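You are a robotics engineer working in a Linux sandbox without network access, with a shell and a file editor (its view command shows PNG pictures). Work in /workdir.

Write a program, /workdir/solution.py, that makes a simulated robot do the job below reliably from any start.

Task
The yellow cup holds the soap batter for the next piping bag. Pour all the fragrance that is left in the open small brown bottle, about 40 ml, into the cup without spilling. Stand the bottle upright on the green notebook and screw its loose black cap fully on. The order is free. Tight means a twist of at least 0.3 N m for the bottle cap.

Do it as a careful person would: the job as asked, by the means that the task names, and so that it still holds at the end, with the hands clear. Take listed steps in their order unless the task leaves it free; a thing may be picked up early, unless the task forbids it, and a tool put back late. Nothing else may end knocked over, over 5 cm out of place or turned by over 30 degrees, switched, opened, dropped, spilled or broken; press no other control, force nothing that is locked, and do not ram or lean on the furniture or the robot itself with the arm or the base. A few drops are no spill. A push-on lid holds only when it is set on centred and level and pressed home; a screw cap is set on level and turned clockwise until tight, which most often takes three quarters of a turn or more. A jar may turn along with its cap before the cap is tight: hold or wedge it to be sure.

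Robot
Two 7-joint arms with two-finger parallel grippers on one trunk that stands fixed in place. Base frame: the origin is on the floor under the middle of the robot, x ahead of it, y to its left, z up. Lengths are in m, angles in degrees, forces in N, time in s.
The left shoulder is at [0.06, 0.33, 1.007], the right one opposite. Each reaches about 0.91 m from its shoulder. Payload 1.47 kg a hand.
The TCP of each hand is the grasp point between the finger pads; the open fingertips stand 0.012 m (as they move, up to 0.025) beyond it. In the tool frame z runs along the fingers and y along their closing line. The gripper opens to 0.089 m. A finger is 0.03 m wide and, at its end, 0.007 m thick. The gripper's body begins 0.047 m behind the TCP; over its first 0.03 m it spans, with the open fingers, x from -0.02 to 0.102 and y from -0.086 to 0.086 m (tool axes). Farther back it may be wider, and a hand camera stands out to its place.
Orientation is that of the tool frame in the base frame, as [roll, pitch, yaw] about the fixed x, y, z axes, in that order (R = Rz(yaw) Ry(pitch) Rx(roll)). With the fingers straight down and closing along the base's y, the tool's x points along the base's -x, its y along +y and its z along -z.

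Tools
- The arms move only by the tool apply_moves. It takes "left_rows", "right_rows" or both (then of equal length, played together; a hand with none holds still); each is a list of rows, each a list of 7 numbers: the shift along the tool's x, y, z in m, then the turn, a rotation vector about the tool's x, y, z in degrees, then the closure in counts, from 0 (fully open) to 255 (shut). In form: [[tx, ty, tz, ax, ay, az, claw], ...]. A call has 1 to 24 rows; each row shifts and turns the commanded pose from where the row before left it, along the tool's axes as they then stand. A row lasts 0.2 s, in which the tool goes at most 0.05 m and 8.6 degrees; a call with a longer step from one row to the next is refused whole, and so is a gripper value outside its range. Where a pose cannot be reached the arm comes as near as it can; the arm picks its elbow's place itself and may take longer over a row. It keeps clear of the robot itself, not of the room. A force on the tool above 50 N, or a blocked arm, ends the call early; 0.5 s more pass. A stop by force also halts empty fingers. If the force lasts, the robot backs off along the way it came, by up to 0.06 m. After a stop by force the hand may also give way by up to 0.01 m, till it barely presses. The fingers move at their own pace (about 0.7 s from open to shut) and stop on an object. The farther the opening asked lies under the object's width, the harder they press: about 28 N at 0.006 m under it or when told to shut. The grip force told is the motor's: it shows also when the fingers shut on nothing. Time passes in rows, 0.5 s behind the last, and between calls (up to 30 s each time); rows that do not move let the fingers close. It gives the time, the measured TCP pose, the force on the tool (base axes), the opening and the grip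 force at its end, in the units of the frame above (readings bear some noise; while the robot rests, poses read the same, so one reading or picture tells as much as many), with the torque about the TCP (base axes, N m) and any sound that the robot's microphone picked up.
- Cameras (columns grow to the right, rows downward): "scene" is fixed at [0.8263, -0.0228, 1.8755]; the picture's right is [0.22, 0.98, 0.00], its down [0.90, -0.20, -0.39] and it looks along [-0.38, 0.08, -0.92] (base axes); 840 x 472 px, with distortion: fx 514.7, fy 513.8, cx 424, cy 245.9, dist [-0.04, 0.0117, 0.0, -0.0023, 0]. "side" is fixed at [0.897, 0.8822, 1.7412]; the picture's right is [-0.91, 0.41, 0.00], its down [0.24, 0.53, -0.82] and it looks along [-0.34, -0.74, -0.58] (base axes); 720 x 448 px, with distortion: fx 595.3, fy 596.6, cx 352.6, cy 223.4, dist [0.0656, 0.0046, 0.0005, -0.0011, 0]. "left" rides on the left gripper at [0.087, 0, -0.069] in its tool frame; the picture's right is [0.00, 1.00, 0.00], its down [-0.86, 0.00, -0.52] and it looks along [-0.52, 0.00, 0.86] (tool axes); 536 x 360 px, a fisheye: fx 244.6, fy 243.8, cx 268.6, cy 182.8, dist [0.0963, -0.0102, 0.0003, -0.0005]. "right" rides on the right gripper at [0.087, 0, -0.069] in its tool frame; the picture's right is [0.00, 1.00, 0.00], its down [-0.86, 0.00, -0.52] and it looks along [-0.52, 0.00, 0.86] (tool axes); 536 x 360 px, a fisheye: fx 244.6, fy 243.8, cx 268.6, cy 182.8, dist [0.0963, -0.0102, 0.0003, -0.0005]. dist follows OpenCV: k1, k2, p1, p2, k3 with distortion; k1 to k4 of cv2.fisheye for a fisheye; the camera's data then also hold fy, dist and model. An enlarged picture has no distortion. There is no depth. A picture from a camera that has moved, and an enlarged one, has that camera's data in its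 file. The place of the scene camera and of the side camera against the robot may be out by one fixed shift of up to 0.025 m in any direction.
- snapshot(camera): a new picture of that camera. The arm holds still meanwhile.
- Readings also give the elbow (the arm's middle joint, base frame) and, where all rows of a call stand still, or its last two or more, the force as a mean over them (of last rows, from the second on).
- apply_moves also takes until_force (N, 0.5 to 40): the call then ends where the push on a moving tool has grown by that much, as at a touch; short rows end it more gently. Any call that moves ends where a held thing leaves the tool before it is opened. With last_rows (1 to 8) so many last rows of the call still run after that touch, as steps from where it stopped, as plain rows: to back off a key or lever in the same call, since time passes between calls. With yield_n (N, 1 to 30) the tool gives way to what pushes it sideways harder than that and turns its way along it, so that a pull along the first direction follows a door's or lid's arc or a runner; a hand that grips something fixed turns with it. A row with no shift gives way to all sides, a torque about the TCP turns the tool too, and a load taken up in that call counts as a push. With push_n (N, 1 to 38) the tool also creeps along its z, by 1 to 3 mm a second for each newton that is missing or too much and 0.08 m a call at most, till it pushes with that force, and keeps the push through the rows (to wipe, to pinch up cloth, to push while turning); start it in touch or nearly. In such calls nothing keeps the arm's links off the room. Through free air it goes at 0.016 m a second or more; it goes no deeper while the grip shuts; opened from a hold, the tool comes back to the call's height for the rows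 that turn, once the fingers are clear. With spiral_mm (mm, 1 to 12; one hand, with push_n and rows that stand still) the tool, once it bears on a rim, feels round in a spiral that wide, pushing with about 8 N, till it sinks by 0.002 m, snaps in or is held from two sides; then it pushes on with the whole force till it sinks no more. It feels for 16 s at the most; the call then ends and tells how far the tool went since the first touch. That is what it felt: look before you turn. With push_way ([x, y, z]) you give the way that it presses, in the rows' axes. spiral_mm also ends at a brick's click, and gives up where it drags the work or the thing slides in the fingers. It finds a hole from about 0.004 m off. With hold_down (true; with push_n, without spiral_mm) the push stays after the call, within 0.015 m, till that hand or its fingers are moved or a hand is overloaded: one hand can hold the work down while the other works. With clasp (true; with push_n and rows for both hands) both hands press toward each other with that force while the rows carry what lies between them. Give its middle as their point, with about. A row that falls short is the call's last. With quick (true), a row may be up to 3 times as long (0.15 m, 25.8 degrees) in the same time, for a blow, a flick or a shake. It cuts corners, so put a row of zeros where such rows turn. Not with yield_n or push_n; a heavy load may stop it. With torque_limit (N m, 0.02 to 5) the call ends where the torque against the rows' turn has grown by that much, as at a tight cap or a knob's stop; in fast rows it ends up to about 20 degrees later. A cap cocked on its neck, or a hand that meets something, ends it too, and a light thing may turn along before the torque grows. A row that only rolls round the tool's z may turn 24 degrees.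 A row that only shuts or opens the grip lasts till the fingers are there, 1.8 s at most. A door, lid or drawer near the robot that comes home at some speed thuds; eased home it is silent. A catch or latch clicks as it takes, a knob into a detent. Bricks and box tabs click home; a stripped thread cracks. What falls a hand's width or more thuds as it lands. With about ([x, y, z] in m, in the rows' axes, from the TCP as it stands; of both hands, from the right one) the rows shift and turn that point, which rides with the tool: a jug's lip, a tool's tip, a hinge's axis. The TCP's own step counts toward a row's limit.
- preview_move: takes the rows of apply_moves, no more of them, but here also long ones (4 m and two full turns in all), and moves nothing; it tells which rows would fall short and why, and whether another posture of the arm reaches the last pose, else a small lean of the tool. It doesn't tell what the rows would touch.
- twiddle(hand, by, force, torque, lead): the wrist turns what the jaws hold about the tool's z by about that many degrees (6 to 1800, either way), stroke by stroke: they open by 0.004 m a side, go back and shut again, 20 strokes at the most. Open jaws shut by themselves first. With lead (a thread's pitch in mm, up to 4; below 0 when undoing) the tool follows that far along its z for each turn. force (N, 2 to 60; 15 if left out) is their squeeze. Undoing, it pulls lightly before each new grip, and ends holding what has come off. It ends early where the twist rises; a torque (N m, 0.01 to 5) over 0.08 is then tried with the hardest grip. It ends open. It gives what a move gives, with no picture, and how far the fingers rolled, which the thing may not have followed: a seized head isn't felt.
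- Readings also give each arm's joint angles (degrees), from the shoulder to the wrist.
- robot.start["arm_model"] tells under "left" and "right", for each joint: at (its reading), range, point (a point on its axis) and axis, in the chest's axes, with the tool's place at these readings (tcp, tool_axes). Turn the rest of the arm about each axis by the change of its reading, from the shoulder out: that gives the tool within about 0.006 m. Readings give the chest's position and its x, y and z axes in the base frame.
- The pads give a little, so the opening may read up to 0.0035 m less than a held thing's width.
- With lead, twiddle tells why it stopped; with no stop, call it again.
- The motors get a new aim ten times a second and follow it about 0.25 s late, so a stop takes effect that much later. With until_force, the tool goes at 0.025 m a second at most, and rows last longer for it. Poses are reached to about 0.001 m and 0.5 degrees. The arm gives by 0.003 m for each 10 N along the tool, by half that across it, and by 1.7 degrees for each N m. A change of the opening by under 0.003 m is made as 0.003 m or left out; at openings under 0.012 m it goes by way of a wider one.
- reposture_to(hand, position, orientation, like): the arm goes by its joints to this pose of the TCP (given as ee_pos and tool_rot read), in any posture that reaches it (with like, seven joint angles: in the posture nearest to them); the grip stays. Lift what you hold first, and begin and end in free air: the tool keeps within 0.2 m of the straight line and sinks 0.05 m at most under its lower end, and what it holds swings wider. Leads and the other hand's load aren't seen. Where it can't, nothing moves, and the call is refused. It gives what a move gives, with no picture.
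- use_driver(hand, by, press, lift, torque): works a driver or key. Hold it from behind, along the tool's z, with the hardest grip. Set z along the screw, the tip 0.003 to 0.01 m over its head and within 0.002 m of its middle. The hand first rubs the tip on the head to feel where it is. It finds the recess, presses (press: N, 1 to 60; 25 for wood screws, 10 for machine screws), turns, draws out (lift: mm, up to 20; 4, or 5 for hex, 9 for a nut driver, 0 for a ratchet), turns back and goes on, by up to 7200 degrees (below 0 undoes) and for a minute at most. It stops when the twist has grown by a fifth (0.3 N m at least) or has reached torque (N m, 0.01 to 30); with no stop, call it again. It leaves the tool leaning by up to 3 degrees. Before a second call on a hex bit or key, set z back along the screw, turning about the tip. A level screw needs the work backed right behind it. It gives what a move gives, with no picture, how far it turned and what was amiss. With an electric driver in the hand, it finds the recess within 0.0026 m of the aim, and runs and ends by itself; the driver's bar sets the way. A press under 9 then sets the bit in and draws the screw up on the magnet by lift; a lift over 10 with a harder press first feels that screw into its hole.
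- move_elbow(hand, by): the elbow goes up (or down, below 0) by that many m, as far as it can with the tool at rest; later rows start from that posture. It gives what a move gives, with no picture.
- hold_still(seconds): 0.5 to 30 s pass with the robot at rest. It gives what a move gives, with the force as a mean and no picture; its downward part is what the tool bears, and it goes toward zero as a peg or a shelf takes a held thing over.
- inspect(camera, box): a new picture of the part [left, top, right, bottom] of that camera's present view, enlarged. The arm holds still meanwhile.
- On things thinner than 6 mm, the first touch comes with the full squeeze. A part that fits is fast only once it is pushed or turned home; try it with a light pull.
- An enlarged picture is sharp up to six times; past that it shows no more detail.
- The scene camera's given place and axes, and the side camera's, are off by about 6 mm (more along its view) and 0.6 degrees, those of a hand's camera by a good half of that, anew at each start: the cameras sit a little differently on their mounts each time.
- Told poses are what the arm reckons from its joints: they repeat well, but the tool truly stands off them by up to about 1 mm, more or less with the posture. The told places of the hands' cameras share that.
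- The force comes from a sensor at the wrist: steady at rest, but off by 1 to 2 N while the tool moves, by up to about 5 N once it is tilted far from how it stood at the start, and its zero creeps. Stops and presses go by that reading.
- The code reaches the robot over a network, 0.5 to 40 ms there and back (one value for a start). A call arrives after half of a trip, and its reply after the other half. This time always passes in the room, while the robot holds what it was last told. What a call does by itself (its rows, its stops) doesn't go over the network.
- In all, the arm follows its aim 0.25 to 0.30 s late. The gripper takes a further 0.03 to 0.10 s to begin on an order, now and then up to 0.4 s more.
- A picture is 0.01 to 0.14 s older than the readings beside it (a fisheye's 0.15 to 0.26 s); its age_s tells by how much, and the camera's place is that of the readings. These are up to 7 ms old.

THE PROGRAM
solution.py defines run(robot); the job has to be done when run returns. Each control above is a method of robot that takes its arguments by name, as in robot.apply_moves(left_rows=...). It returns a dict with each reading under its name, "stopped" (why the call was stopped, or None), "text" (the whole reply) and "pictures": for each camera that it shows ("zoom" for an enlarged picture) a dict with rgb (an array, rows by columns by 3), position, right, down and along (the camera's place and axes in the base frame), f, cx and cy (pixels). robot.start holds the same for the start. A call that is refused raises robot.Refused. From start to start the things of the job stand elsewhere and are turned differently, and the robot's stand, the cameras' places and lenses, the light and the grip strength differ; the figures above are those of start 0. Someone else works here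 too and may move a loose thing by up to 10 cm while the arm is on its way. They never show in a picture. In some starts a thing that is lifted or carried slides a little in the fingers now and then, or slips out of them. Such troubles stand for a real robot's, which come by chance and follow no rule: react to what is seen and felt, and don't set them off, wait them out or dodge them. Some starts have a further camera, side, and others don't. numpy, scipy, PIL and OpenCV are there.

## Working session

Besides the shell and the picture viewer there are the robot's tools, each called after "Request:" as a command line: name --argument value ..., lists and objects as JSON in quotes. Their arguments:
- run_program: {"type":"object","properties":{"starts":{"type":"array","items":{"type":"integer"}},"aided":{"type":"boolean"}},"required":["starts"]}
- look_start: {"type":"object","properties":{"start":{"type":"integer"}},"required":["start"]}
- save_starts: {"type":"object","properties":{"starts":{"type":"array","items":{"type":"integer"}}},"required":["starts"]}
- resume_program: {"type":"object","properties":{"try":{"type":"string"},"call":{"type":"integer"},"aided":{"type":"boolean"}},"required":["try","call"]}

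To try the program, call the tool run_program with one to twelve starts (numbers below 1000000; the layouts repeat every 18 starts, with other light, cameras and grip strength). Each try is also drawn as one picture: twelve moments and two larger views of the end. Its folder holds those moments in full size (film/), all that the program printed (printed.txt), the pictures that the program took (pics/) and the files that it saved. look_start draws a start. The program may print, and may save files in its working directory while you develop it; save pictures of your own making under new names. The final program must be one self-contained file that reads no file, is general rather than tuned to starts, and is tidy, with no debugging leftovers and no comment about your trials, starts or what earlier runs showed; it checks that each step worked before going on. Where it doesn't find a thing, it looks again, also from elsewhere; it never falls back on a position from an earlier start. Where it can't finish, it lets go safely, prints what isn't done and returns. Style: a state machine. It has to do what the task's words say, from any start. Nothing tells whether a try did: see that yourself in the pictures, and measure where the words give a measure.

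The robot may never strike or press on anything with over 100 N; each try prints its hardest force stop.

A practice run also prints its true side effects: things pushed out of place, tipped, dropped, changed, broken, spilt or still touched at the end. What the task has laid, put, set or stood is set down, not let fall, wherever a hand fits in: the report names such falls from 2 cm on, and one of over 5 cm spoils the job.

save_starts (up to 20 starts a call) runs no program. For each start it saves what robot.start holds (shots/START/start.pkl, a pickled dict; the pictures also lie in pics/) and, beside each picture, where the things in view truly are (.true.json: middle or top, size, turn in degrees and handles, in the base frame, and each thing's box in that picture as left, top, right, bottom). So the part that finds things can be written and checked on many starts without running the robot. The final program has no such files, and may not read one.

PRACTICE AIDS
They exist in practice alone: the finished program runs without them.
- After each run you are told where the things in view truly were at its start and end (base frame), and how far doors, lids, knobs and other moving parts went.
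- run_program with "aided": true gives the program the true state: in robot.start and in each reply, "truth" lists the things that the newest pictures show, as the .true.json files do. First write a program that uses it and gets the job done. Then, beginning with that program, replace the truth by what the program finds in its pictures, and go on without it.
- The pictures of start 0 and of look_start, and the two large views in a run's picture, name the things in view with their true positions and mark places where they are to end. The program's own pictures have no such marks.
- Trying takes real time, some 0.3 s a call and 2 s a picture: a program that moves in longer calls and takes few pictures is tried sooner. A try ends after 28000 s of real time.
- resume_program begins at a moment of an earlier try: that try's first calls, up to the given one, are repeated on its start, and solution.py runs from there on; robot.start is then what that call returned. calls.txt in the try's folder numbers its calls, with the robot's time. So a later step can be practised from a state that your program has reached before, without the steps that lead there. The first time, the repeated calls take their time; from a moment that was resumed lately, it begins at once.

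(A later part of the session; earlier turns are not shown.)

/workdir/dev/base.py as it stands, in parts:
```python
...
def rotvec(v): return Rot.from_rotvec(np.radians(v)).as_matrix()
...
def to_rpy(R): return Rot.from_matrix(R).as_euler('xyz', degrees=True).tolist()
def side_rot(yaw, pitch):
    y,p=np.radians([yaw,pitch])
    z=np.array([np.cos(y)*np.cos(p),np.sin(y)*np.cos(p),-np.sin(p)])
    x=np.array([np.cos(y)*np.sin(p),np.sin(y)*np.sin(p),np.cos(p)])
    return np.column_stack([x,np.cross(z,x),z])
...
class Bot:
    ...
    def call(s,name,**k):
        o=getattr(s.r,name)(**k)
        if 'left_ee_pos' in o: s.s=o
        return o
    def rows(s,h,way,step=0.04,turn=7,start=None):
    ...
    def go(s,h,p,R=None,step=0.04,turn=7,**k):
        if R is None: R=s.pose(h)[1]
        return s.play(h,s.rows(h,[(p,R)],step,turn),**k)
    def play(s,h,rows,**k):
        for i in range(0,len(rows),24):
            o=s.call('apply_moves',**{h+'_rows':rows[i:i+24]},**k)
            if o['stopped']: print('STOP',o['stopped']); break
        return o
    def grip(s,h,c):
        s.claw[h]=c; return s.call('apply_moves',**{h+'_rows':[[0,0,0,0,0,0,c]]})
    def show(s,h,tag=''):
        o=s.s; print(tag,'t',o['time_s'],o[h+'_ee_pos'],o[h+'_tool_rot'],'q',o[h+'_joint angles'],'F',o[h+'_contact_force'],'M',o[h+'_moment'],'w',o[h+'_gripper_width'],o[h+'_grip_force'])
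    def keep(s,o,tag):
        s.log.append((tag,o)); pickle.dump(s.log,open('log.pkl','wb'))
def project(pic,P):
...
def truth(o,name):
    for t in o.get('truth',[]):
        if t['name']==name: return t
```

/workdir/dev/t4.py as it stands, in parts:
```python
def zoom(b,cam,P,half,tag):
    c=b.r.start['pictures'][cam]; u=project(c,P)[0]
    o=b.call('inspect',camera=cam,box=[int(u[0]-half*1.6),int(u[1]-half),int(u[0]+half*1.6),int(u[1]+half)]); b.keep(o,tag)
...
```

Request:
run_program --starts '[0]' --aided true

```text
start 0: the program ran to its end; ended at 120 s after 78 calls; force stops 0; side effects: none; picture: runs/006_start0/film.png
truly, at the start (base frame, m): fragrance bottle middle [0.763, 0.027, 0.956], turned -143.0 degrees; plastic cup middle [0.662, 0.186, 0.959], turned 84.0 degrees; notebook middle [0.615, -0.152, 0.906], turned -7.0 degrees; bottle cap middle [0.55, 0.05, 0.908], turned -90.0 degrees
truly, at the end (base frame, m): fragrance bottle middle [0.705, 0.141, 0.956], turned -148.0 degrees; plastic cup middle [0.661, 0.188, 0.959], turned 84.0 degrees; notebook middle [0.615, -0.152, 0.906], turned -7.0 degrees; bottle cap middle [0.55, 0.05, 0.908], turned -90.0 degrees; star nozzle middle [0.819, -0.11, 0.909], turned -163.0 degrees; blue piping bag middle [0.813, 0.267, 0.914]; yellow clip bar middle [0.967, 0.048, 0.905], turned to 52.0 degrees (shut 0.0, open 60.0); bag clip middle [0.987, 0.031, 0.906], turned 25.0 degrees; clear piping bag middle [0.974, -0.11, 0.908]; tare key middle [0.812, -0.299, 0.935], slid to -0.0 (shut 0.0, open 0.002); yellow clip hook middle [1.011, 0.047, 0.905], turned to -0.0 degrees (shut 0.0, open 20.0); teaspoon middle [0.63, -0.47, 0.907], turned -15.0 degrees
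truly, parts that move: yellow clip bar turns from 0 (shut) to 60 (open) degrees: 52 at the start, 52 to 52 on the way, 52 at the end; yellow clip hook turns from 0 (shut) to 20 (open) degrees: -0 at the start, -0 to -0 on the way, -0 at the end; tare key slides from 0 (shut) to 2 (open) mm: -0 at the start, -0 to -0 on the way, -0 at the end
, 43.5, 91.8] F [-0.4, 0.1, 0.2] M [0.0, 0.02, -0.03] w 0.0 22.7
60 t 53.1 [0.6342, 0.2485, 1.0625] [-98.8, -28.9, -57.4] q [14.8, -0.1, 8.3, 128.8, -110.0, 55.6, 71.5] F [-0.4, -0.2, 0.0] M [0.02, -0.01, -0.03] w 0.0 22.7
75 t 57.0 [0.6327, 0.2531, 1.0592] [-93.7, -14.5, -59.4] q [15.4, 1.6, 8.9, 129.9, -113.1, 61.4, 60.8] F [-0.4, 0.3, 0.3] M [-0.01, 0.03, -0.07] w 0.0 22.4
82 t 60.2 [0.6326, 0.2528, 1.0598] [-92.2, -7.9, -59.7] q [15.8, 2.2, 9.1, 130.1, -113.8, 63.4, 55.0] F [-0.4, 0.3, 0.1] M [0.01, 0.01, -0.07] w 0.0 22.5
88 t 63.5 [0.6333, 0.2522, 1.0637] [-90.2, -1.8, -60.1] q [16.0, 2.6, 9.2, 130.3, -115.4, 65.3, 50.1] F [-0.3, 0.4, 0.2] M [0.0, 0.01, -0.08] w 0.0 22.7
94 t 66.7 [0.6339, 0.2502, 1.0694] [-89.1, 3.8, -60.0] q [16.3, 2.6, 9.3, 130.1, -115.8, 66.3, 44.5] F [-0.3, 0.3, 0.1] M [0.01, 0.01, -0.08] w 0.0 22.3
100 t 70.0 [0.6343, 0.2489, 1.0753] [-87.2, 9.5, -59.4] q [16.7, 3.0, 9.5, 129.9, -116.7, 68.4, 39.3] F [-0.2, 0.4, 0.3] M [0.01, 0.02, -0.08] w 0.0 22.8
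110 t 73.8 [0.6352, 0.2449, 1.0853] [-84.5, 19.4, -59.0] q [16.9, 2.8, 9.5, 130.1, -119.0, 69.8, 30.2] F [-0.2, 0.6, 0.2] M [0.01, 0.02, -0.1] w 0.0 23.1
120 t 77.7 [0.6367, 0.2374, 1.0985] [-81.4, 28.8, -57.6] q [17.4, 2.8, 9.7, 129.6, -120.6, 71.1, 20.7] F [-0.2, 0.3, 0.2] M [0.02, 0.03, -0.08] w 0.0 22.5
130 t 81.5 [0.6391, 0.2301, 1.111] [-77.6, 38.1, -55.8] q [17.5, 2.4, 9.7, 129.4, -123.3, 71.4, 11.6] F [-0.2, 0.5, 0.0] M [0.04, -0.01, -0.1] w 0.0 22.7
140 t 85.4 [0.6413, 0.2226, 1.1234] [-72.6, 48.0, -52.0] q [17.7, 2.1, 9.7, 128.9, -125.3, 71.5, 1.4] F [-0.3, 0.3, 0.3] M [0.01, 0.04, -0.06] w 0.0 22.8
150 t 89.1 [0.6437, 0.2122, 1.1313] [-65.4, 56.7, -46.6] q [17.8, 2.1, 9.7, 128.7, -128.1, 71.2, -7.2] F [-0.3, 0.3, 0.4] M [0.01, 0.05, -0.06] w 0.0 23.0
160 t 93.0 [0.6471, 0.202, 1.1375] [-55.0, 65.2, -37.3] q [17.9, 2.1, 9.6, 128.0, -130.2, 70.0, -16.6] F [-0.2, 0.3, 0.2] M [0.02, 0.03, -0.06] w 0.0 22.8
 t 102.6 [0.646, 0.2042, 1.1072] [179.3, -74.9, 16.0] q [13.2, -4.3, 5.9, 122.8, -105.3, 34.2, 119.1] F [-0.2, 0.2, 0.2] M [-0.01, 0.03, -0.05] w 0.0 22.7
[-0.2, 0.2, 0.2] [0.0, 0.03, -0.03]
[-0.1, 0.2, 0.4] [-0.01, 0.05, -0.04]
[-0.1, 0.1, 0.3] [-0.01, 0.04, -0.03]
 t 117.7 [0.6143, 0.0433, 1.0998] [-179.4, -74.9, -15.5] q [17.8, 0.1, 9.2, 116.2, -132.4, 15.9, 136.5] F [-0.3, 0.5, 0.2] M [0.0, 0.01, -0.03] w 0.0 22.4
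 t 119.6 [0.6154, 0.0409, 0.9639] [-179.6, -74.9, -15.4] q [18.6, 11.5, 12.2, 123.9, -150.7, 33.7, 156.6] F [-0.2, 0.3, 0.4] M [0.01, 0.03, -0.01] w 0.0 22.2
```

```bash
cd /workdir/dev; cat > sheet.py <<'E'
import sys,glob,re
from base import *
run=sorted(glob.glob('../runs/%s*'%sys.argv[1]))[-1]; pat=sys.argv[2]; cols=int(sys.argv[3]) if len(sys.argv)>3 else 4
W=int(sys.argv[4]) if len(sys.argv)>4 else 450
L=pickle.load(open(run+'/log.pkl','rb')); ims=[]
for tag,o in L:
    if not re.match(pat,tag): continue
    for pic in o['pictures'].values():
        im=pic['rgb'][:,:,::-1].copy(); im=np.clip(255*(im/255.)**0.75,0,255).astype(np.uint8)
        H=int(W*0.67); s=min(W/im.shape[1],H/im.shape[0]); im=cv2.resize(im,None,fx=s,fy=s,interpolation=cv2.INTER_AREA)
        c=np.zeros((H,W,3),np.uint8); c[:im.shape[0],:im.shape[1]]=im[:H,:W]
        cv2.putText(c,tag,(5,20),0,0.6,(0,0,255),2); ims.append(c)
while len(ims)%cols: ims.append(ims[0]*0)
cv2.imwrite('../m0.png',np.vstack([np.hstack(ims[i:i+cols]) for i in range(0,len(ims),cols)]))
E
cat $(ls -d ../runs/* | tail -1)/printed.txt | cut -c1-200; python3 sheet.py '' 'z|grasp' 5 360; cp ../m0.png ../m1.png;  python3 sheet.py '' 'p|h|at' 5 360
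```

```text
 t 7.2 [0.6873, 0.0271, 1.0813] [179.8, -75.0, 0.3] q [23.1, 15.0, 8.8, 103.7, -109.4, 33.2, 119.5] F [0.0, 0.2, 0.0] M [0.0, 0.0, -0.02] w 0.0888 0.0
 t 9.0 [0.687, 0.0265, 0.9521] [179.7, -75.0, 0.3] q [24.3, 25.8, 9.4, 107.6, -126.1, 41.9, 139.3] F [-0.1, 0.0, 0.0] M [0.01, -0.02, 0.0] w 0.0888 0.0
 t 10.8 [0.7571, 0.0278, 0.9509] [179.9, -75.0, 0.2] q [21.3, 36.3, 8.6, 91.5, -125.7, 36.2, 134.2] F [-0.5, 0.1, 0.6] M [0.0, 0.03, -0.02] w 0.0888 0.0
grip t 12.5 [0.7574, 0.0279, 0.951] [179.9, -74.9, 0.2] q [21.3, 36.3, 8.6, 91.4, -125.7, 36.1, 134.1] F [-0.1, 0.1, 0.4] M [0.0, 0.02, -0.01] w 0.0455 28.2
 t 13.9 [0.7569, 0.0271, 0.982] [179.8, -74.9, 0.3] q [20.9, 33.6, 8.8, 91.2, -122.1, 34.3, 129.9] F [-0.3, 0.0, -1.3] M [0.01, -0.01, 0.01] w 0.0455 28.0
[-0.3, 0.1, -1.4] [0.0, -0.01, -0.01]
[-0.3, 0.1, -1.2] [0.0, 0.01, -0.01]
[-0.3, 0.1, -1.5] [0.0, -0.03, -0.01]
 t 29.4 [0.7564, 0.0265, 1.1017] [-179.9, -75.0, -0.6] q [18.8, 25.7, 10.0, 87.1, -104.5, 28.5, 109.3] F [-0.4, 0.2, -1.1] M [0.0, 0.02, -0.02] w 0.0455 28.1
STOP stopped in row 9 (left hand): the held thing left the tool; the commanded pose is now the measured one
 t 31.6 [0.6735, 0.1614, 1.1064] [-179.9, -75.1, 11.4] q [15.3, 2.5, 6.5, 115.5, -106.4, 33.6, 118.6] F [-0.5, 0.0, -0.1] M [0.02, -0.03, 0.02] w 0.0 22.0
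[-0.3, 0.2, 0.1] [-0.01, -0.02, -0.03]
[-0.3, 0.2, 0.2] [-0.01, -0.01, -0.03]
[-0.3, 0.1, 0.0] [0.0, -0.04, -0.02]
30 t 48.1 [0.6386, 0.2322, 1.096] [-113.9, -56.9, -46.9] q [14.0, -4.2, 6.5, 125.6, -105.0, 43.5, 91.8] F [-0.4, 0.1, 0.2] M [0.0, 0.02, -0.03] w 0.0 22.7
60 t 53.1 [0.6342, 0.2485, 1.0625] [-98.8, -28.9, -57.4] q [14.8, -0.1, 8.3, 128.8, -110.0, 55.6, 71.5] F [-0.4, -0.2, 0.0] M [0.02, -0.01, -0.03] w 0.0 22.7
75 t 57.0 [0.6327, 0.2531, 1.0592] [-93.7, -14.5, -59.4] q [15.4, 1.6, 8.9, 129.9, -113.1, 61.4, 60.8] F [-0.4, 0.3, 0.3] M [-0.01, 0.03, -0.07] w 0.0 22.4
82 t 60.2 [0.6326, 0.2528, 1.0598] [-92.2, -7.9, -59.7] q [15.8, 2.2, 9.1, 130.1, -113.8, 63.4, 55.0] F [-0.4, 0.3, 0.1] M [0.01, 0.01, -0.07] w 0.0 22.5
88 t 63.5 [0.6333, 0.2522, 1.0637] [-90.2, -1.8, -60.1] q [16.0, 2.6, 9.2, 130.3, -115.4, 65.3, 50.1] F [-0.3, 0.4, 0.2] M [0.0, 0.01, -0.08] w 0.0 22.7
94 t 66.7 [0.6339, 0.2502, 1.0694] [-89.1, 3.8, -60.0] q [16.3, 2.6, 9.3, 130.1, -115.8, 66.3, 44.5] F [-0.3, 0.3, 0.1] M [0.01, 0.01, -0.08] w 0.0 22.3
100 t 70.0 [0.6343, 0.2489, 1.0753] [-87.2, 9.5, -59.4] q [16.7, 3.0, 9.5, 129.9, -116.7, 68.4, 39.3] F [-0.2, 0.4, 0.3] M [0.01, 0.02, -0.08] w 0.0 22.8
110 t 73.8 [0.6352, 0.2449, 1.0853] [-84.5, 19.4, -59.0] q [16.9, 2.8, 9.5, 130.1, -119.0, 69.8, 30.2] F [-0.2, 0.6, 0.2] M [0.01, 0.02, -0.1] w 0.0 23.1
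120 t 77.7 [0.6367, 0.2374, 1.0985] [-81.4, 28.8, -57.6] q [17.4, 2.8, 9.7, 129.6, -120.6, 71.1, 20.7] F [-0.2, 0.3, 0.2] M [0.02, 0.03, -0.08] w 0.0 22.5
130 t 81.5 [0.6391, 0.2301, 1.111] [-77.6, 38.1, -55.8] q [17.5, 2.4, 9.7, 129.4, -123.3, 71.4, 11.6] F [-0.2, 0.5, 0.0] M [0.04, -0.01, -0.1] w 0.0 22.7
140 t 85.4 [0.6413, 0.2226, 1.1234] [-72.6, 48.0, -52.0] q [17.7, 2.1, 9.7, 128.9, -125.3, 71.5, 1.4] F [-0.3, 0.3, 0.3] M [0.01, 0.04, -0.06] w 0.0 22.8
150 t 89.1 [0.6437, 0.2122, 1.1313] [-65.4, 56.7, -46.6] q [17.8, 2.1, 9.7, 128.7, -128.1, 71.2, -7.2] F [-0.3, 0.3, 0.4] M [0.01, 0.05, -0.06] w 0.0 23.0
160 t 93.0 [0.6471, 0.202, 1.1375] [-55.0, 65.2, -37.3] q [17.9, 2.1, 9.6, 128.0, -130.2, 70.0, -16.6] F [-0.2, 0.3, 0.2] M [0.02, 0.03, -0.06] w 0.0 22.8
 t 102.6 [0.646, 0.2042, 1.1072] [179.3, -74.9, 16.0] q [13.2, -4.3, 5.9, 122.8, -105.3, 34.2, 119.1] F [-0.2, 0.2, 0.2] M [-0.01, 0.03, -0.05] w 0.0 22.7
[-0.2, 0.2, 0.2] [0.0, 0.03, -0.03]
[-0.1, 0.2, 0.4] [-0.01, 0.05, -0.04]
[-0.1, 0.1, 0.3] [-0.01, 0.04, -0.03]
 t 117.7 [0.6143, 0.0433, 1.0998] [-179.4, -74.9, -15.5] q [17.8, 0.1, 9.2, 116.2, -132.4, 15.9, 136.5] F [-0.3, 0.5, 0.2] M [0.0, 0.01, -0.03] w 0.0 22.4
 t 119.6 [0.6154, 0.0409, 0.9639] [-179.6, -74.9, -15.4] q [18.6, 11.5, 12.2, 123.9, -150.7, 33.7, 156.6] F [-0.2, 0.3, 0.4] M [0.01, 0.03, -0.01] w 0.0 22.2
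```

View /workdir/m1.png

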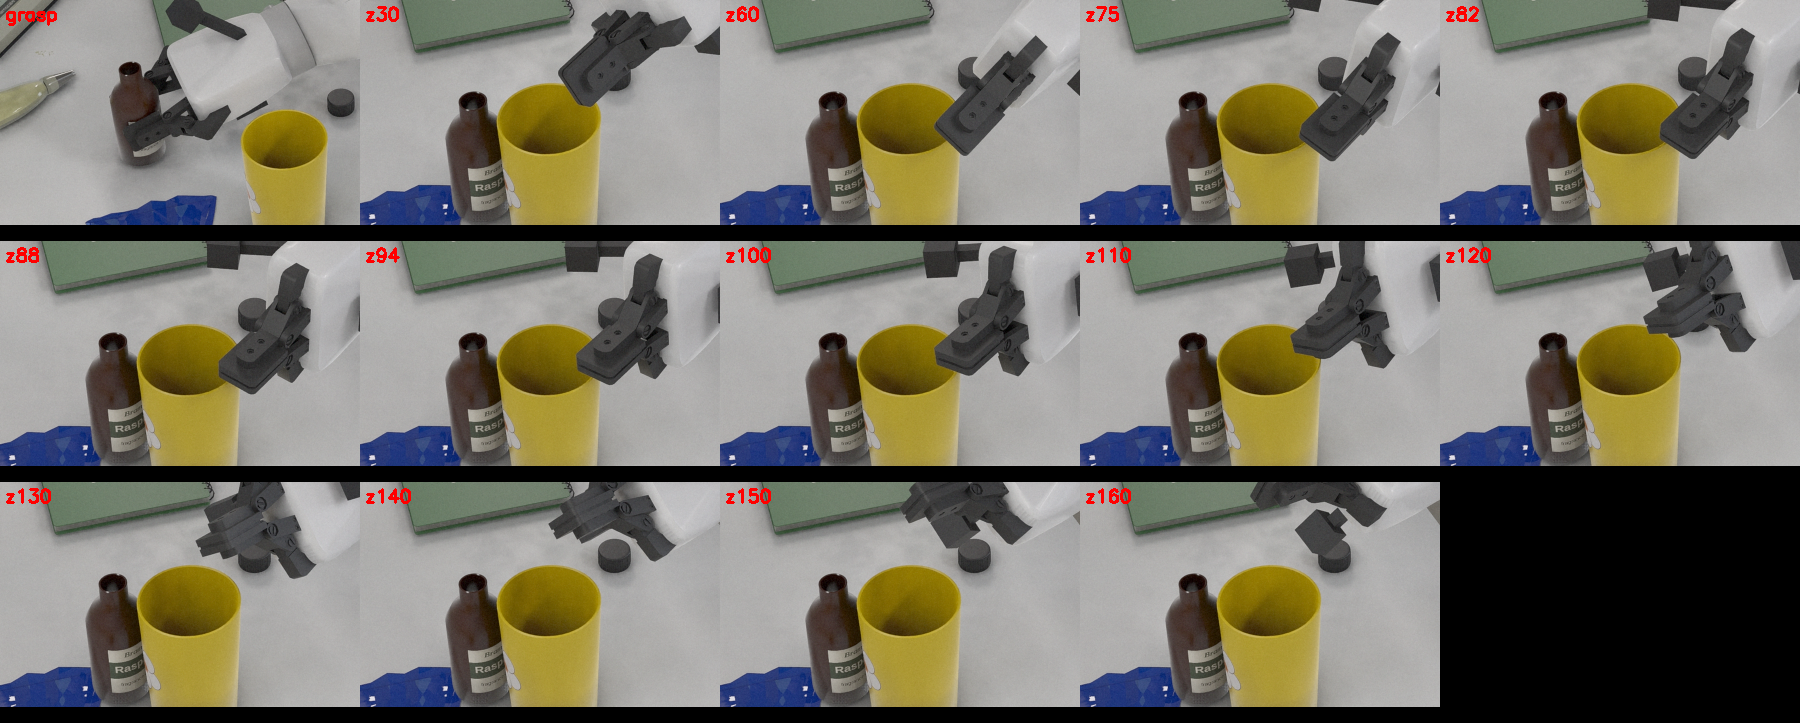

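View /workdir/m0.png

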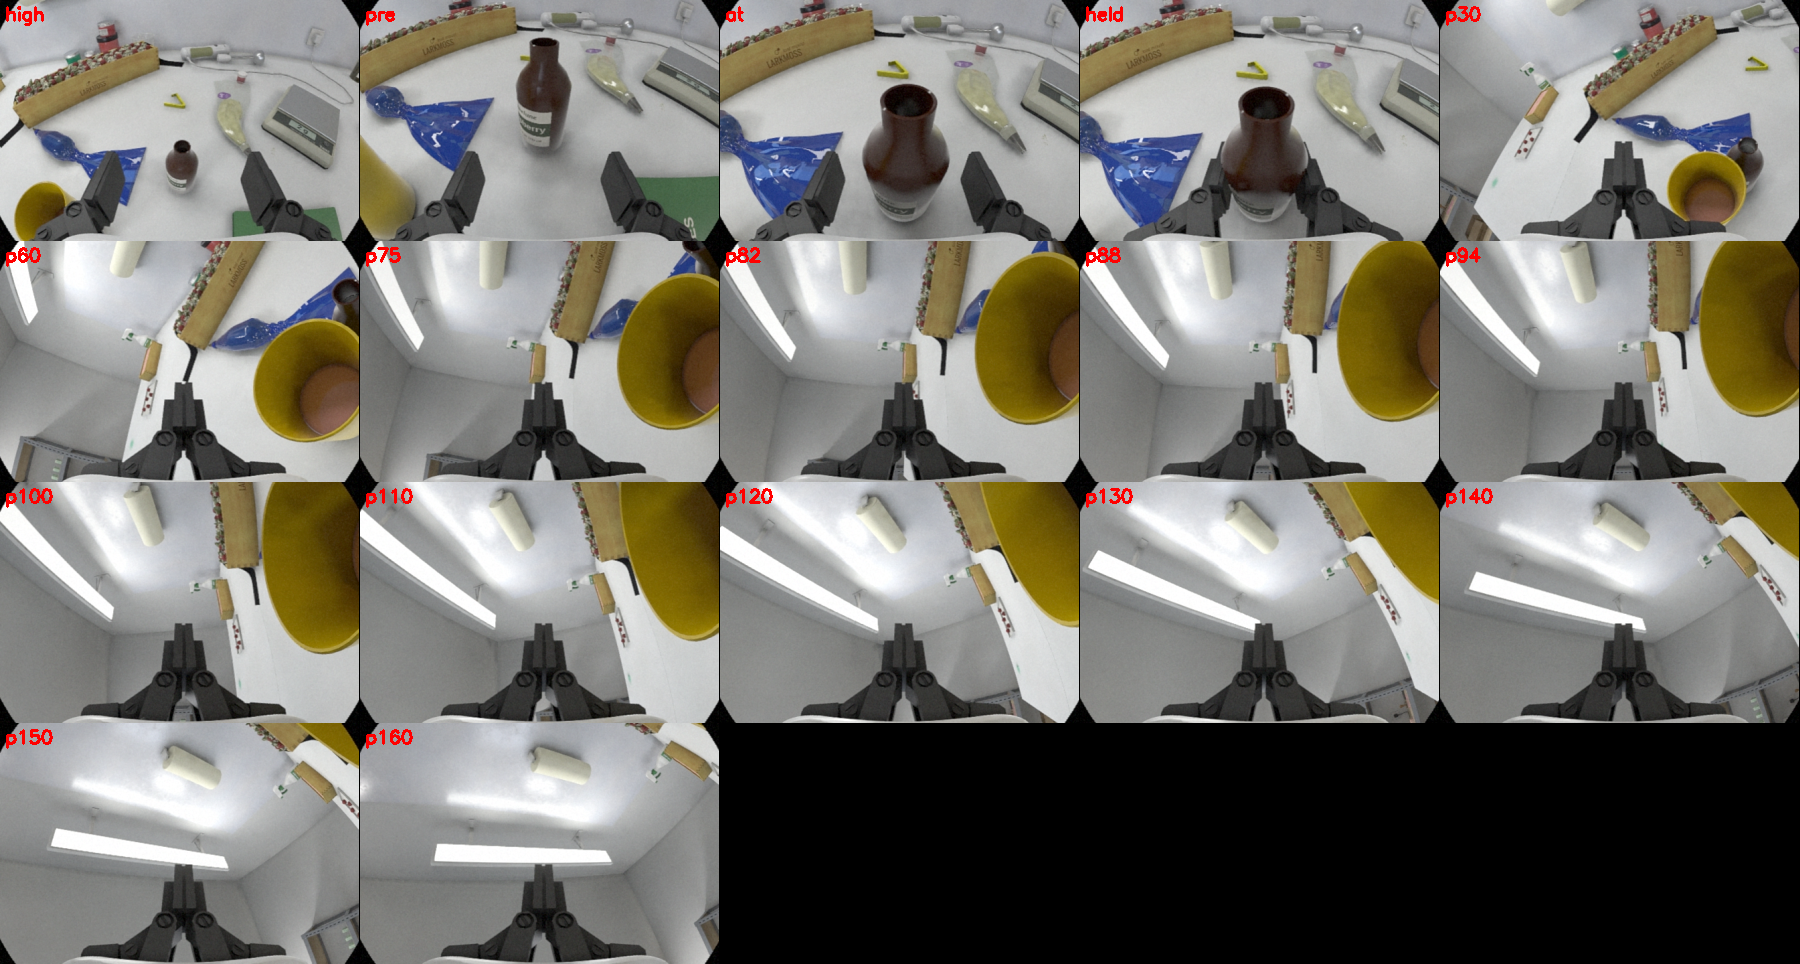

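```bash
cd /workdir/dev; cat >> base.py <<'E'
def zoom(b,cam,P,half,tag):
    c=b.r.start['pictures'][cam]; u=project(c,P)[0]; H,W=c['rgb'].shape[:2]
    o=b.call('inspect',camera=cam,box=[int(max(0,u[0]-half*1.6)),int(max(0,u[1]-half)),int(min(W,u[0]+half*1.6)),int(min(H,u[1]+half))]); b.keep(o,tag)
E
cat > t4.py <<'E'
def run(robot):
    b=Bot(robot); st=robot.start
    b.call('reposture_to',hand='right',position=[0.36,-0.33,1.2],orientation=[180,0,180])
    yaw=15; Z=rotvec([0,0,yaw]); a=Z[:,0]; l=Z[:,1]
    for k in range(3):
        o=b.call('snapshot',camera='scene')
        B=np.array(truth(o,'fragrance bottle')['centre']); C=np.array(truth(o,'plastic cup')['centre']); print(truth(o,'fragrance bottle'),C)
        B[2]=0.9; C[2]=1.018
        R=side_rot(0,15); g=B+[0,0,0.05]-0.004*R[:,2]
        pre=g-np.array([0.07,0,0])
        if k==0: b.call('reposture_to',hand='left',position=(pre+[0,0,0.13]).tolist(),orientation=to_rpy(R),like=[30,10,10,115,-110,30,120]); b.show('left')
        b.go('left',pre,R,step=0.025); b.show('left')
        b.go('left',g,R,step=0.012); b.show('left')
        b.grip('left',255); b.show('left','grip')
        p0,R0=b.pose('left')
        b.keep(b.call('snapshot',camera='left'),'held')
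        lip0=np.array([0,-0.011,0.112])-(p0-B)
        def pose(t,dz):
            T=Z@rotvec([t,0,0]); lip=C+0.010*l-0.005*a+[0,0,dz]
            return lip-T@lip0,T@R0
        way=[(g+[0,0,0.02],R),(np.array([0.52,0.03,0.97]),R)]
        o=b.play('left',b.rows('left',way,step=0.02)); b.show('left')
        if o['stopped']:
            b.grip('left',0); b.go('left',b.pose('left')[0]-[0.15,0,0]); continue
        way=[(np.array([0.52,0.03,1.1]),R),pose(0,0.15)]
        o=b.play('left',b.rows('left',way,step=0.02)); b.show('left')
        break
    ts=[0,30,50,65,80,90,110,130,150,165]; dz=[0.15,0.125,0.085,0.055,0.04,0.035,0.035,0.045,0.055,0.06]
    last=0
    zoom(b,'scene',C,40,'zs')
    for t in (30,60,75,82,88,94,100,110,120,130,140,150,160):
        b.play('left',b.rows('left',[pose(x,np.interp(x,ts,dz)) for x in np.linspace(last,t,4)[1:]],turn=3)); last=t; b.show('left',t)
        b.keep(b.call('snapshot',camera='left'),'p%d'%t)
        zoom(b,'side',C+[0,0,0.02],50,'z%d'%t)
        o=b.call('hold_still',seconds=1.5); print(o['left_contact_force'],[k for k in o if 'sound' in k or 'heard' in k])
    b.play('left',b.rows('left',[pose(x,np.interp(x,ts,dz)) for x in np.linspace(last,0,17)[1:]],turn=6)); b.show('left')
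    b.keep(b.call('snapshot',camera='left'),'pend')
    for i in range(3): o=b.call('hold_still',seconds=4); print(o['left_contact_force'],o['left_moment'])
    S=np.array([0.62,0.0,0.9])
    Rs=rotvec([0,0,-15]); p=S+Rs@(p0-B)
    b.go('left',p+[0,0,0.15],Rs@R0); b.show('left')
    b.go('left',p+[0,0,0.012],Rs@R0,step=0.025); b.show('left')
    zoom(b,'scene',C,40,'zs')
E
cat base.py t4.py > ../solution.py
```

```text
(no output)
```

Request:
run_program --starts '[0]' --aided true

```text
start 0: the program ran to its end; ended at 97 s after 71 calls; force stops 0; side effects: fragrance is still touched; picture: runs/007_start0/film.png
truly, at the start (base frame, m): fragrance bottle middle [0.763, 0.027, 0.956], turned -143.0 degrees; plastic cup middle [0.662, 0.186, 0.959], turned 84.0 degrees; notebook middle [0.615, -0.152, 0.906], turned -7.0 degrees; bottle cap middle [0.55, 0.05, 0.908], turned -90.0 degrees
truly, at the end (base frame, m): fragrance bottle middle [0.616, 0.0, 0.957], turned -159.0 degrees; plastic cup middle [0.662, 0.186, 0.959], turned 84.0 degrees; notebook middle [0.615, -0.152, 0.906], turned -7.0 degrees; bottle cap middle [0.55, 0.05, 0.908], turned -90.0 degrees; star nozzle middle [0.819, -0.11, 0.909], turned -163.0 degrees; blue piping bag middle [0.813, 0.267, 0.914]; tare key middle [0.812, -0.299, 0.935], slid to -0.0 (shut 0.0, open 0.002); yellow clip bar middle [0.967, 0.048, 0.905], turned to 52.0 degrees (shut 0.0, open 60.0); clear piping bag middle [0.974, -0.11, 0.908]; bag clip middle [0.987, 0.031, 0.906], turned 25.0 degrees; yellow clip hook middle [1.011, 0.047, 0.905], turned to -0.0 degrees (shut 0.0, open 20.0); digital scale middle [0.911, -0.313, 0.921], turned -135.0 degrees; teaspoon middle [0.63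, -0.47, 0.907], turned -15.0 degrees
truly, parts that move: yellow clip bar turns from 0 (shut) to 60 (open) degrees: 52 at the start, 52 to 52 on the way, 52 at the end; yellow clip hook turns from 0 (shut) to 20 (open) degrees: -0 at the start, -0 to -0 on the way, -0 at the end; tare key slides from 0 (shut) to 2 (open) mm: -0 at the start, -0 to -0 on the way, -0 at the end
, 1.9, 5.4, 129.7, -113.3, 61.2, 60.7] F [-0.4, 0.3, -1.1] M [-0.02, 0.01, -0.08] w 0.0455 27.8
[-0.3, 0.2, -1.3] []
82 t 36.8 [0.6337, 0.2552, 1.0606] [-91.7, -7.6, -59.6] q [19.0, 2.3, 5.7, 130.1, -114.3, 63.7, 55.2] F [-0.3, 0.3, -1.2] M [-0.01, 0.02, -0.08] w 0.0455 27.2
[-0.4, 0.3, -1.2] []
88 t 40.1 [0.635, 0.2543, 1.0642] [-90.5, -1.7, -59.7] q [19.2, 2.7, 5.8, 129.9, -114.9, 65.0, 49.6] F [-0.3, 0.3, -1.1] M [0.0, 0.03, -0.08] w 0.0455 28.1
[-0.5, 0.3, -1.2] []
94 t 43.3 [0.6344, 0.2525, 1.0691] [-88.7, 4.2, -60.0] q [19.4, 2.7, 5.9, 130.2, -116.4, 66.5, 44.6] F [-0.3, 0.4, -1.2] M [0.01, 0.02, -0.08] w 0.0455 27.2
[-0.3, 0.3, -1.2] []
100 t 46.6 [0.6355, 0.2511, 1.0758] [-87.2, 9.5, -59.4] q [19.7, 2.9, 6.1, 129.9, -116.9, 67.9, 39.4] F [-0.2, 0.2, -1.2] M [0.02, -0.01, -0.05] w 0.0455 27.6
[-0.2, 0.2, -1.0] []
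110 t 50.4 [0.6364, 0.2462, 1.0861] [-84.3, 19.6, -58.9] q [20.0, 2.9, 6.2, 130.0, -119.2, 69.6, 30.1] F [-0.5, 0.3, -0.8] M [0.0, 0.03, -0.08] w 0.0455 27.3
[-0.5, 0.2, -0.9] []
120 t 55.0 [0.6379, 0.2391, 1.0998] [-81.1, 28.6, -57.6] q [20.4, 2.8, 6.4, 129.5, -121.1, 70.9, 21.2] F [-0.4, 0.3, -1.0] M [0.03, 0.0, -0.08] w 0.0455 27.8
[-0.3, 0.2, -0.8] []
130 t 58.9 [0.6403, 0.2323, 1.1126] [-77.6, 38.6, -55.6] q [20.5, 2.3, 6.4, 129.2, -123.1, 71.0, 11.0] F [-0.3, 0.3, -0.7] M [0.01, 0.03, -0.06] w 0.0455 27.8
[-0.2, 0.4, -0.7] []
140 t 62.8 [0.6431, 0.2233, 1.1236] [-72.5, 47.9, -52.1] q [20.7, 2.3, 6.4, 128.7, -125.6, 71.2, 1.7] F [-0.1, 0.4, -1.3] M [0.04, -0.05, -0.06] w 0.0455 27.4
[-0.3, 0.3, -1.0] []
150 t 66.6 [0.6454, 0.2134, 1.1336] [-65.1, 56.6, -46.4] q [20.8, 2.1, 6.4, 128.4, -128.5, 70.9, -7.0] F [-0.5, 0.5, -0.7] M [0.02, 0.04, -0.12] w 0.0455 27.3
[-0.3, 0.4, -0.7] []
160 t 70.5 [0.6481, 0.2024, 1.1397] [-53.5, 65.1, -35.8] q [21.0, 2.3, 6.5, 127.8, -130.5, 70.5, -16.6] F [-0.1, 0.3, -0.8] M [0.04, 0.01, -0.05] w 0.0455 27.9
[-0.3, 0.4, -0.7] []
 t 80.1 [0.6479, 0.2059, 1.1054] [-178.2, -74.5, 13.5] q [15.9, -3.9, 3.0, 122.6, -105.2, 34.0, 118.2] F [-0.3, 0.4, -0.7] M [-0.02, 0.02, -0.06] w 0.0455 27.8
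[-0.3, 0.2, -0.7] [-0.01, 0.01, -0.03]
[0.0, 0.4, -0.8] [-0.01, 0.02, -0.04]
[-0.2, 0.3, -0.7] [-0.01, 0.03, -0.04]
 t 95.4 [0.616, 0.0025, 1.0991] [-179.8, -75.0, -15.2] q [21.9, 3.8, 9.6, 113.1, -124.7, 19.6, 130.0] F [-0.5, 0.2, -0.9] M [0.0, -0.03, 0.0] w 0.0452 27.5
 t 97.2 [0.6168, 0.0006, 0.9618] [-179.6, -75.1, -15.4] q [26.4, 15.3, 8.5, 119.5, -144.4, 34.9, 152.4] F [0.0, 0.0, 0.6] M [0.04, 0.07, 0.01] w 0.0452 27.7
```

```bash
cd /workdir/dev; cat $(ls -d ../runs/* | tail -1)/printed.txt | cut -c1-200 | head -24; python3 sheet.py '' 'z|grasp' 5 360; cp ../m0.png ../m1.png;  python3 sheet.py '' 'p|h|at' 5 360
```

```text
{'name': 'fragrance bottle', 'centre': [0.763, 0.027, 0.956], 'size': [0.048, 0.048, 0.112], 'yaw': -143.0, 'tilt': 0, 'foot_top_z': [0.9, 1.012]} [0.662 0.186 0.959]
 t 7.9 [0.6889, 0.0274, 1.0808] [-179.1, -75.1, -1.0] q [23.7, 15.2, 7.9, 103.4, -109.8, 32.9, 119.5] F [0.0, 0.2, 0.2] M [0.01, 0.01, -0.01] w 0.0888 0.0
 t 9.6 [0.6888, 0.0256, 0.9522] [178.6, -75.1, 1.2] q [24.8, 26.0, 8.7, 107.1, -126.4, 41.4, 139.9] F [-0.3, 0.0, 0.5] M [0.01, 0.03, 0.0] w 0.0888 0.0
 t 11.5 [0.759, 0.028, 0.9489] [-179.4, -74.7, -0.4] q [21.8, 36.7, 7.8, 90.9, -125.1, 35.8, 133.8] F [0.0, 0.2, 0.2] M [0.01, 0.03, -0.03] w 0.0888 0.0
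grip t 13.2 [0.7591, 0.0281, 0.9492] [-179.4, -74.8, -0.4] q [21.8, 36.7, 7.8, 90.9, -125.2, 35.8, 133.8] F [0.0, 0.3, 0.4] M [0.02, 0.03, -0.03] w 0.0455 28.1
 t 16.6 [0.5207, 0.029, 0.9704] [-179.9, -75.2, 0.0] q [30.8, 2.3, 16.3, 136.6, -114.9, 51.7, 141.5] F [0.1, 0.1, -1.1] M [0.01, 0.03, 0.0] w 0.0455 27.6
 t 20.8 [0.6485, 0.2052, 1.1051] [-179.0, -74.4, 14.3] q [17.3, -3.7, 1.6, 122.4, -105.0, 34.1, 118.1] F [-0.4, 0.2, -1.1] M [0.0, 0.0, -0.02] w 0.0455 27.3
30 t 23.8 [0.6395, 0.2333, 1.0947] [-113.9, -56.9, -46.8] q [17.3, -4.0, 3.0, 125.6, -105.3, 43.6, 91.9] F [-0.2, 0.1, -1.3] M [0.01, -0.01, -0.03] w 0.0455 27.4
[-0.3, 0.0, -1.2] []
60 t 29.6 [0.6353, 0.2531, 1.0628] [-98.4, -28.6, -57.5] q [17.9, 0.0, 4.7, 128.9, -110.7, 55.5, 71.5] F [-0.3, 0.2, -1.2] M [-0.01, 0.01, -0.04] w 0.0455 27.9
[-0.3, 0.3, -1.2] []
75 t 33.4 [0.6347, 0.2551, 1.058] [-93.8, -14.3, -59.3] q [18.6, 1.9, 5.4, 129.7, -113.3, 61.2, 60.7] F [-0.4, 0.3, -1.1] M [-0.02, 0.01, -0.08] w 0.0455 27.8
[-0.3, 0.2, -1.3] []
82 t 36.8 [0.6337, 0.2552, 1.0606] [-91.7, -7.6, -59.6] q [19.0, 2.3, 5.7, 130.1, -114.3, 63.7, 55.2] F [-0.3, 0.3, -1.2] M [-0.01, 0.02, -0.08] w 0.0455 27.2
[-0.4, 0.3, -1.2] []
88 t 40.1 [0.635, 0.2543, 1.0642] [-90.5, -1.7, -59.7] q [19.2, 2.7, 5.8, 129.9, -114.9, 65.0, 49.6] F [-0.3, 0.3, -1.1] M [0.0, 0.03, -0.08] w 0.0455 28.1
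[-0.5, 0.3, -1.2] []
94 t 43.3 [0.6344, 0.2525, 1.0691] [-88.7, 4.2, -60.0] q [19.4, 2.7, 5.9, 130.2, -116.4, 66.5, 44.6] F [-0.3, 0.4, -1.2] M [0.01, 0.02, -0.08] w 0.0455 27.2
[-0.3, 0.3, -1.2] []
100 t 46.6 [0.6355, 0.2511, 1.0758] [-87.2, 9.5, -59.4] q [19.7, 2.9, 6.1, 129.9, -116.9, 67.9, 39.4] F [-0.2, 0.2, -1.2] M [0.02, -0.01, -0.05] w 0.0455 27.6
[-0.2, 0.2, -1.0] []
110 t 50.4 [0.6364, 0.2462, 1.0861] [-84.3, 19.6, -58.9] q [20.0, 2.9, 6.2, 130.0, -119.2, 69.6, 30.1] F [-0.5, 0.3, -0.8] M [0.0, 0.03, -0.08] w 0.0455 27.3
[-0.5, 0.2, -0.9] []
120 t 55.0 [0.6379, 0.2391, 1.0998] [-81.1, 28.6, -57.6] q [20.4, 2.8, 6.4, 129.5, -121.1, 70.9, 21.2] F [-0.4, 0.3, -1.0] M [0.03, 0.0, -0.08] w 0.0455 27.8
```

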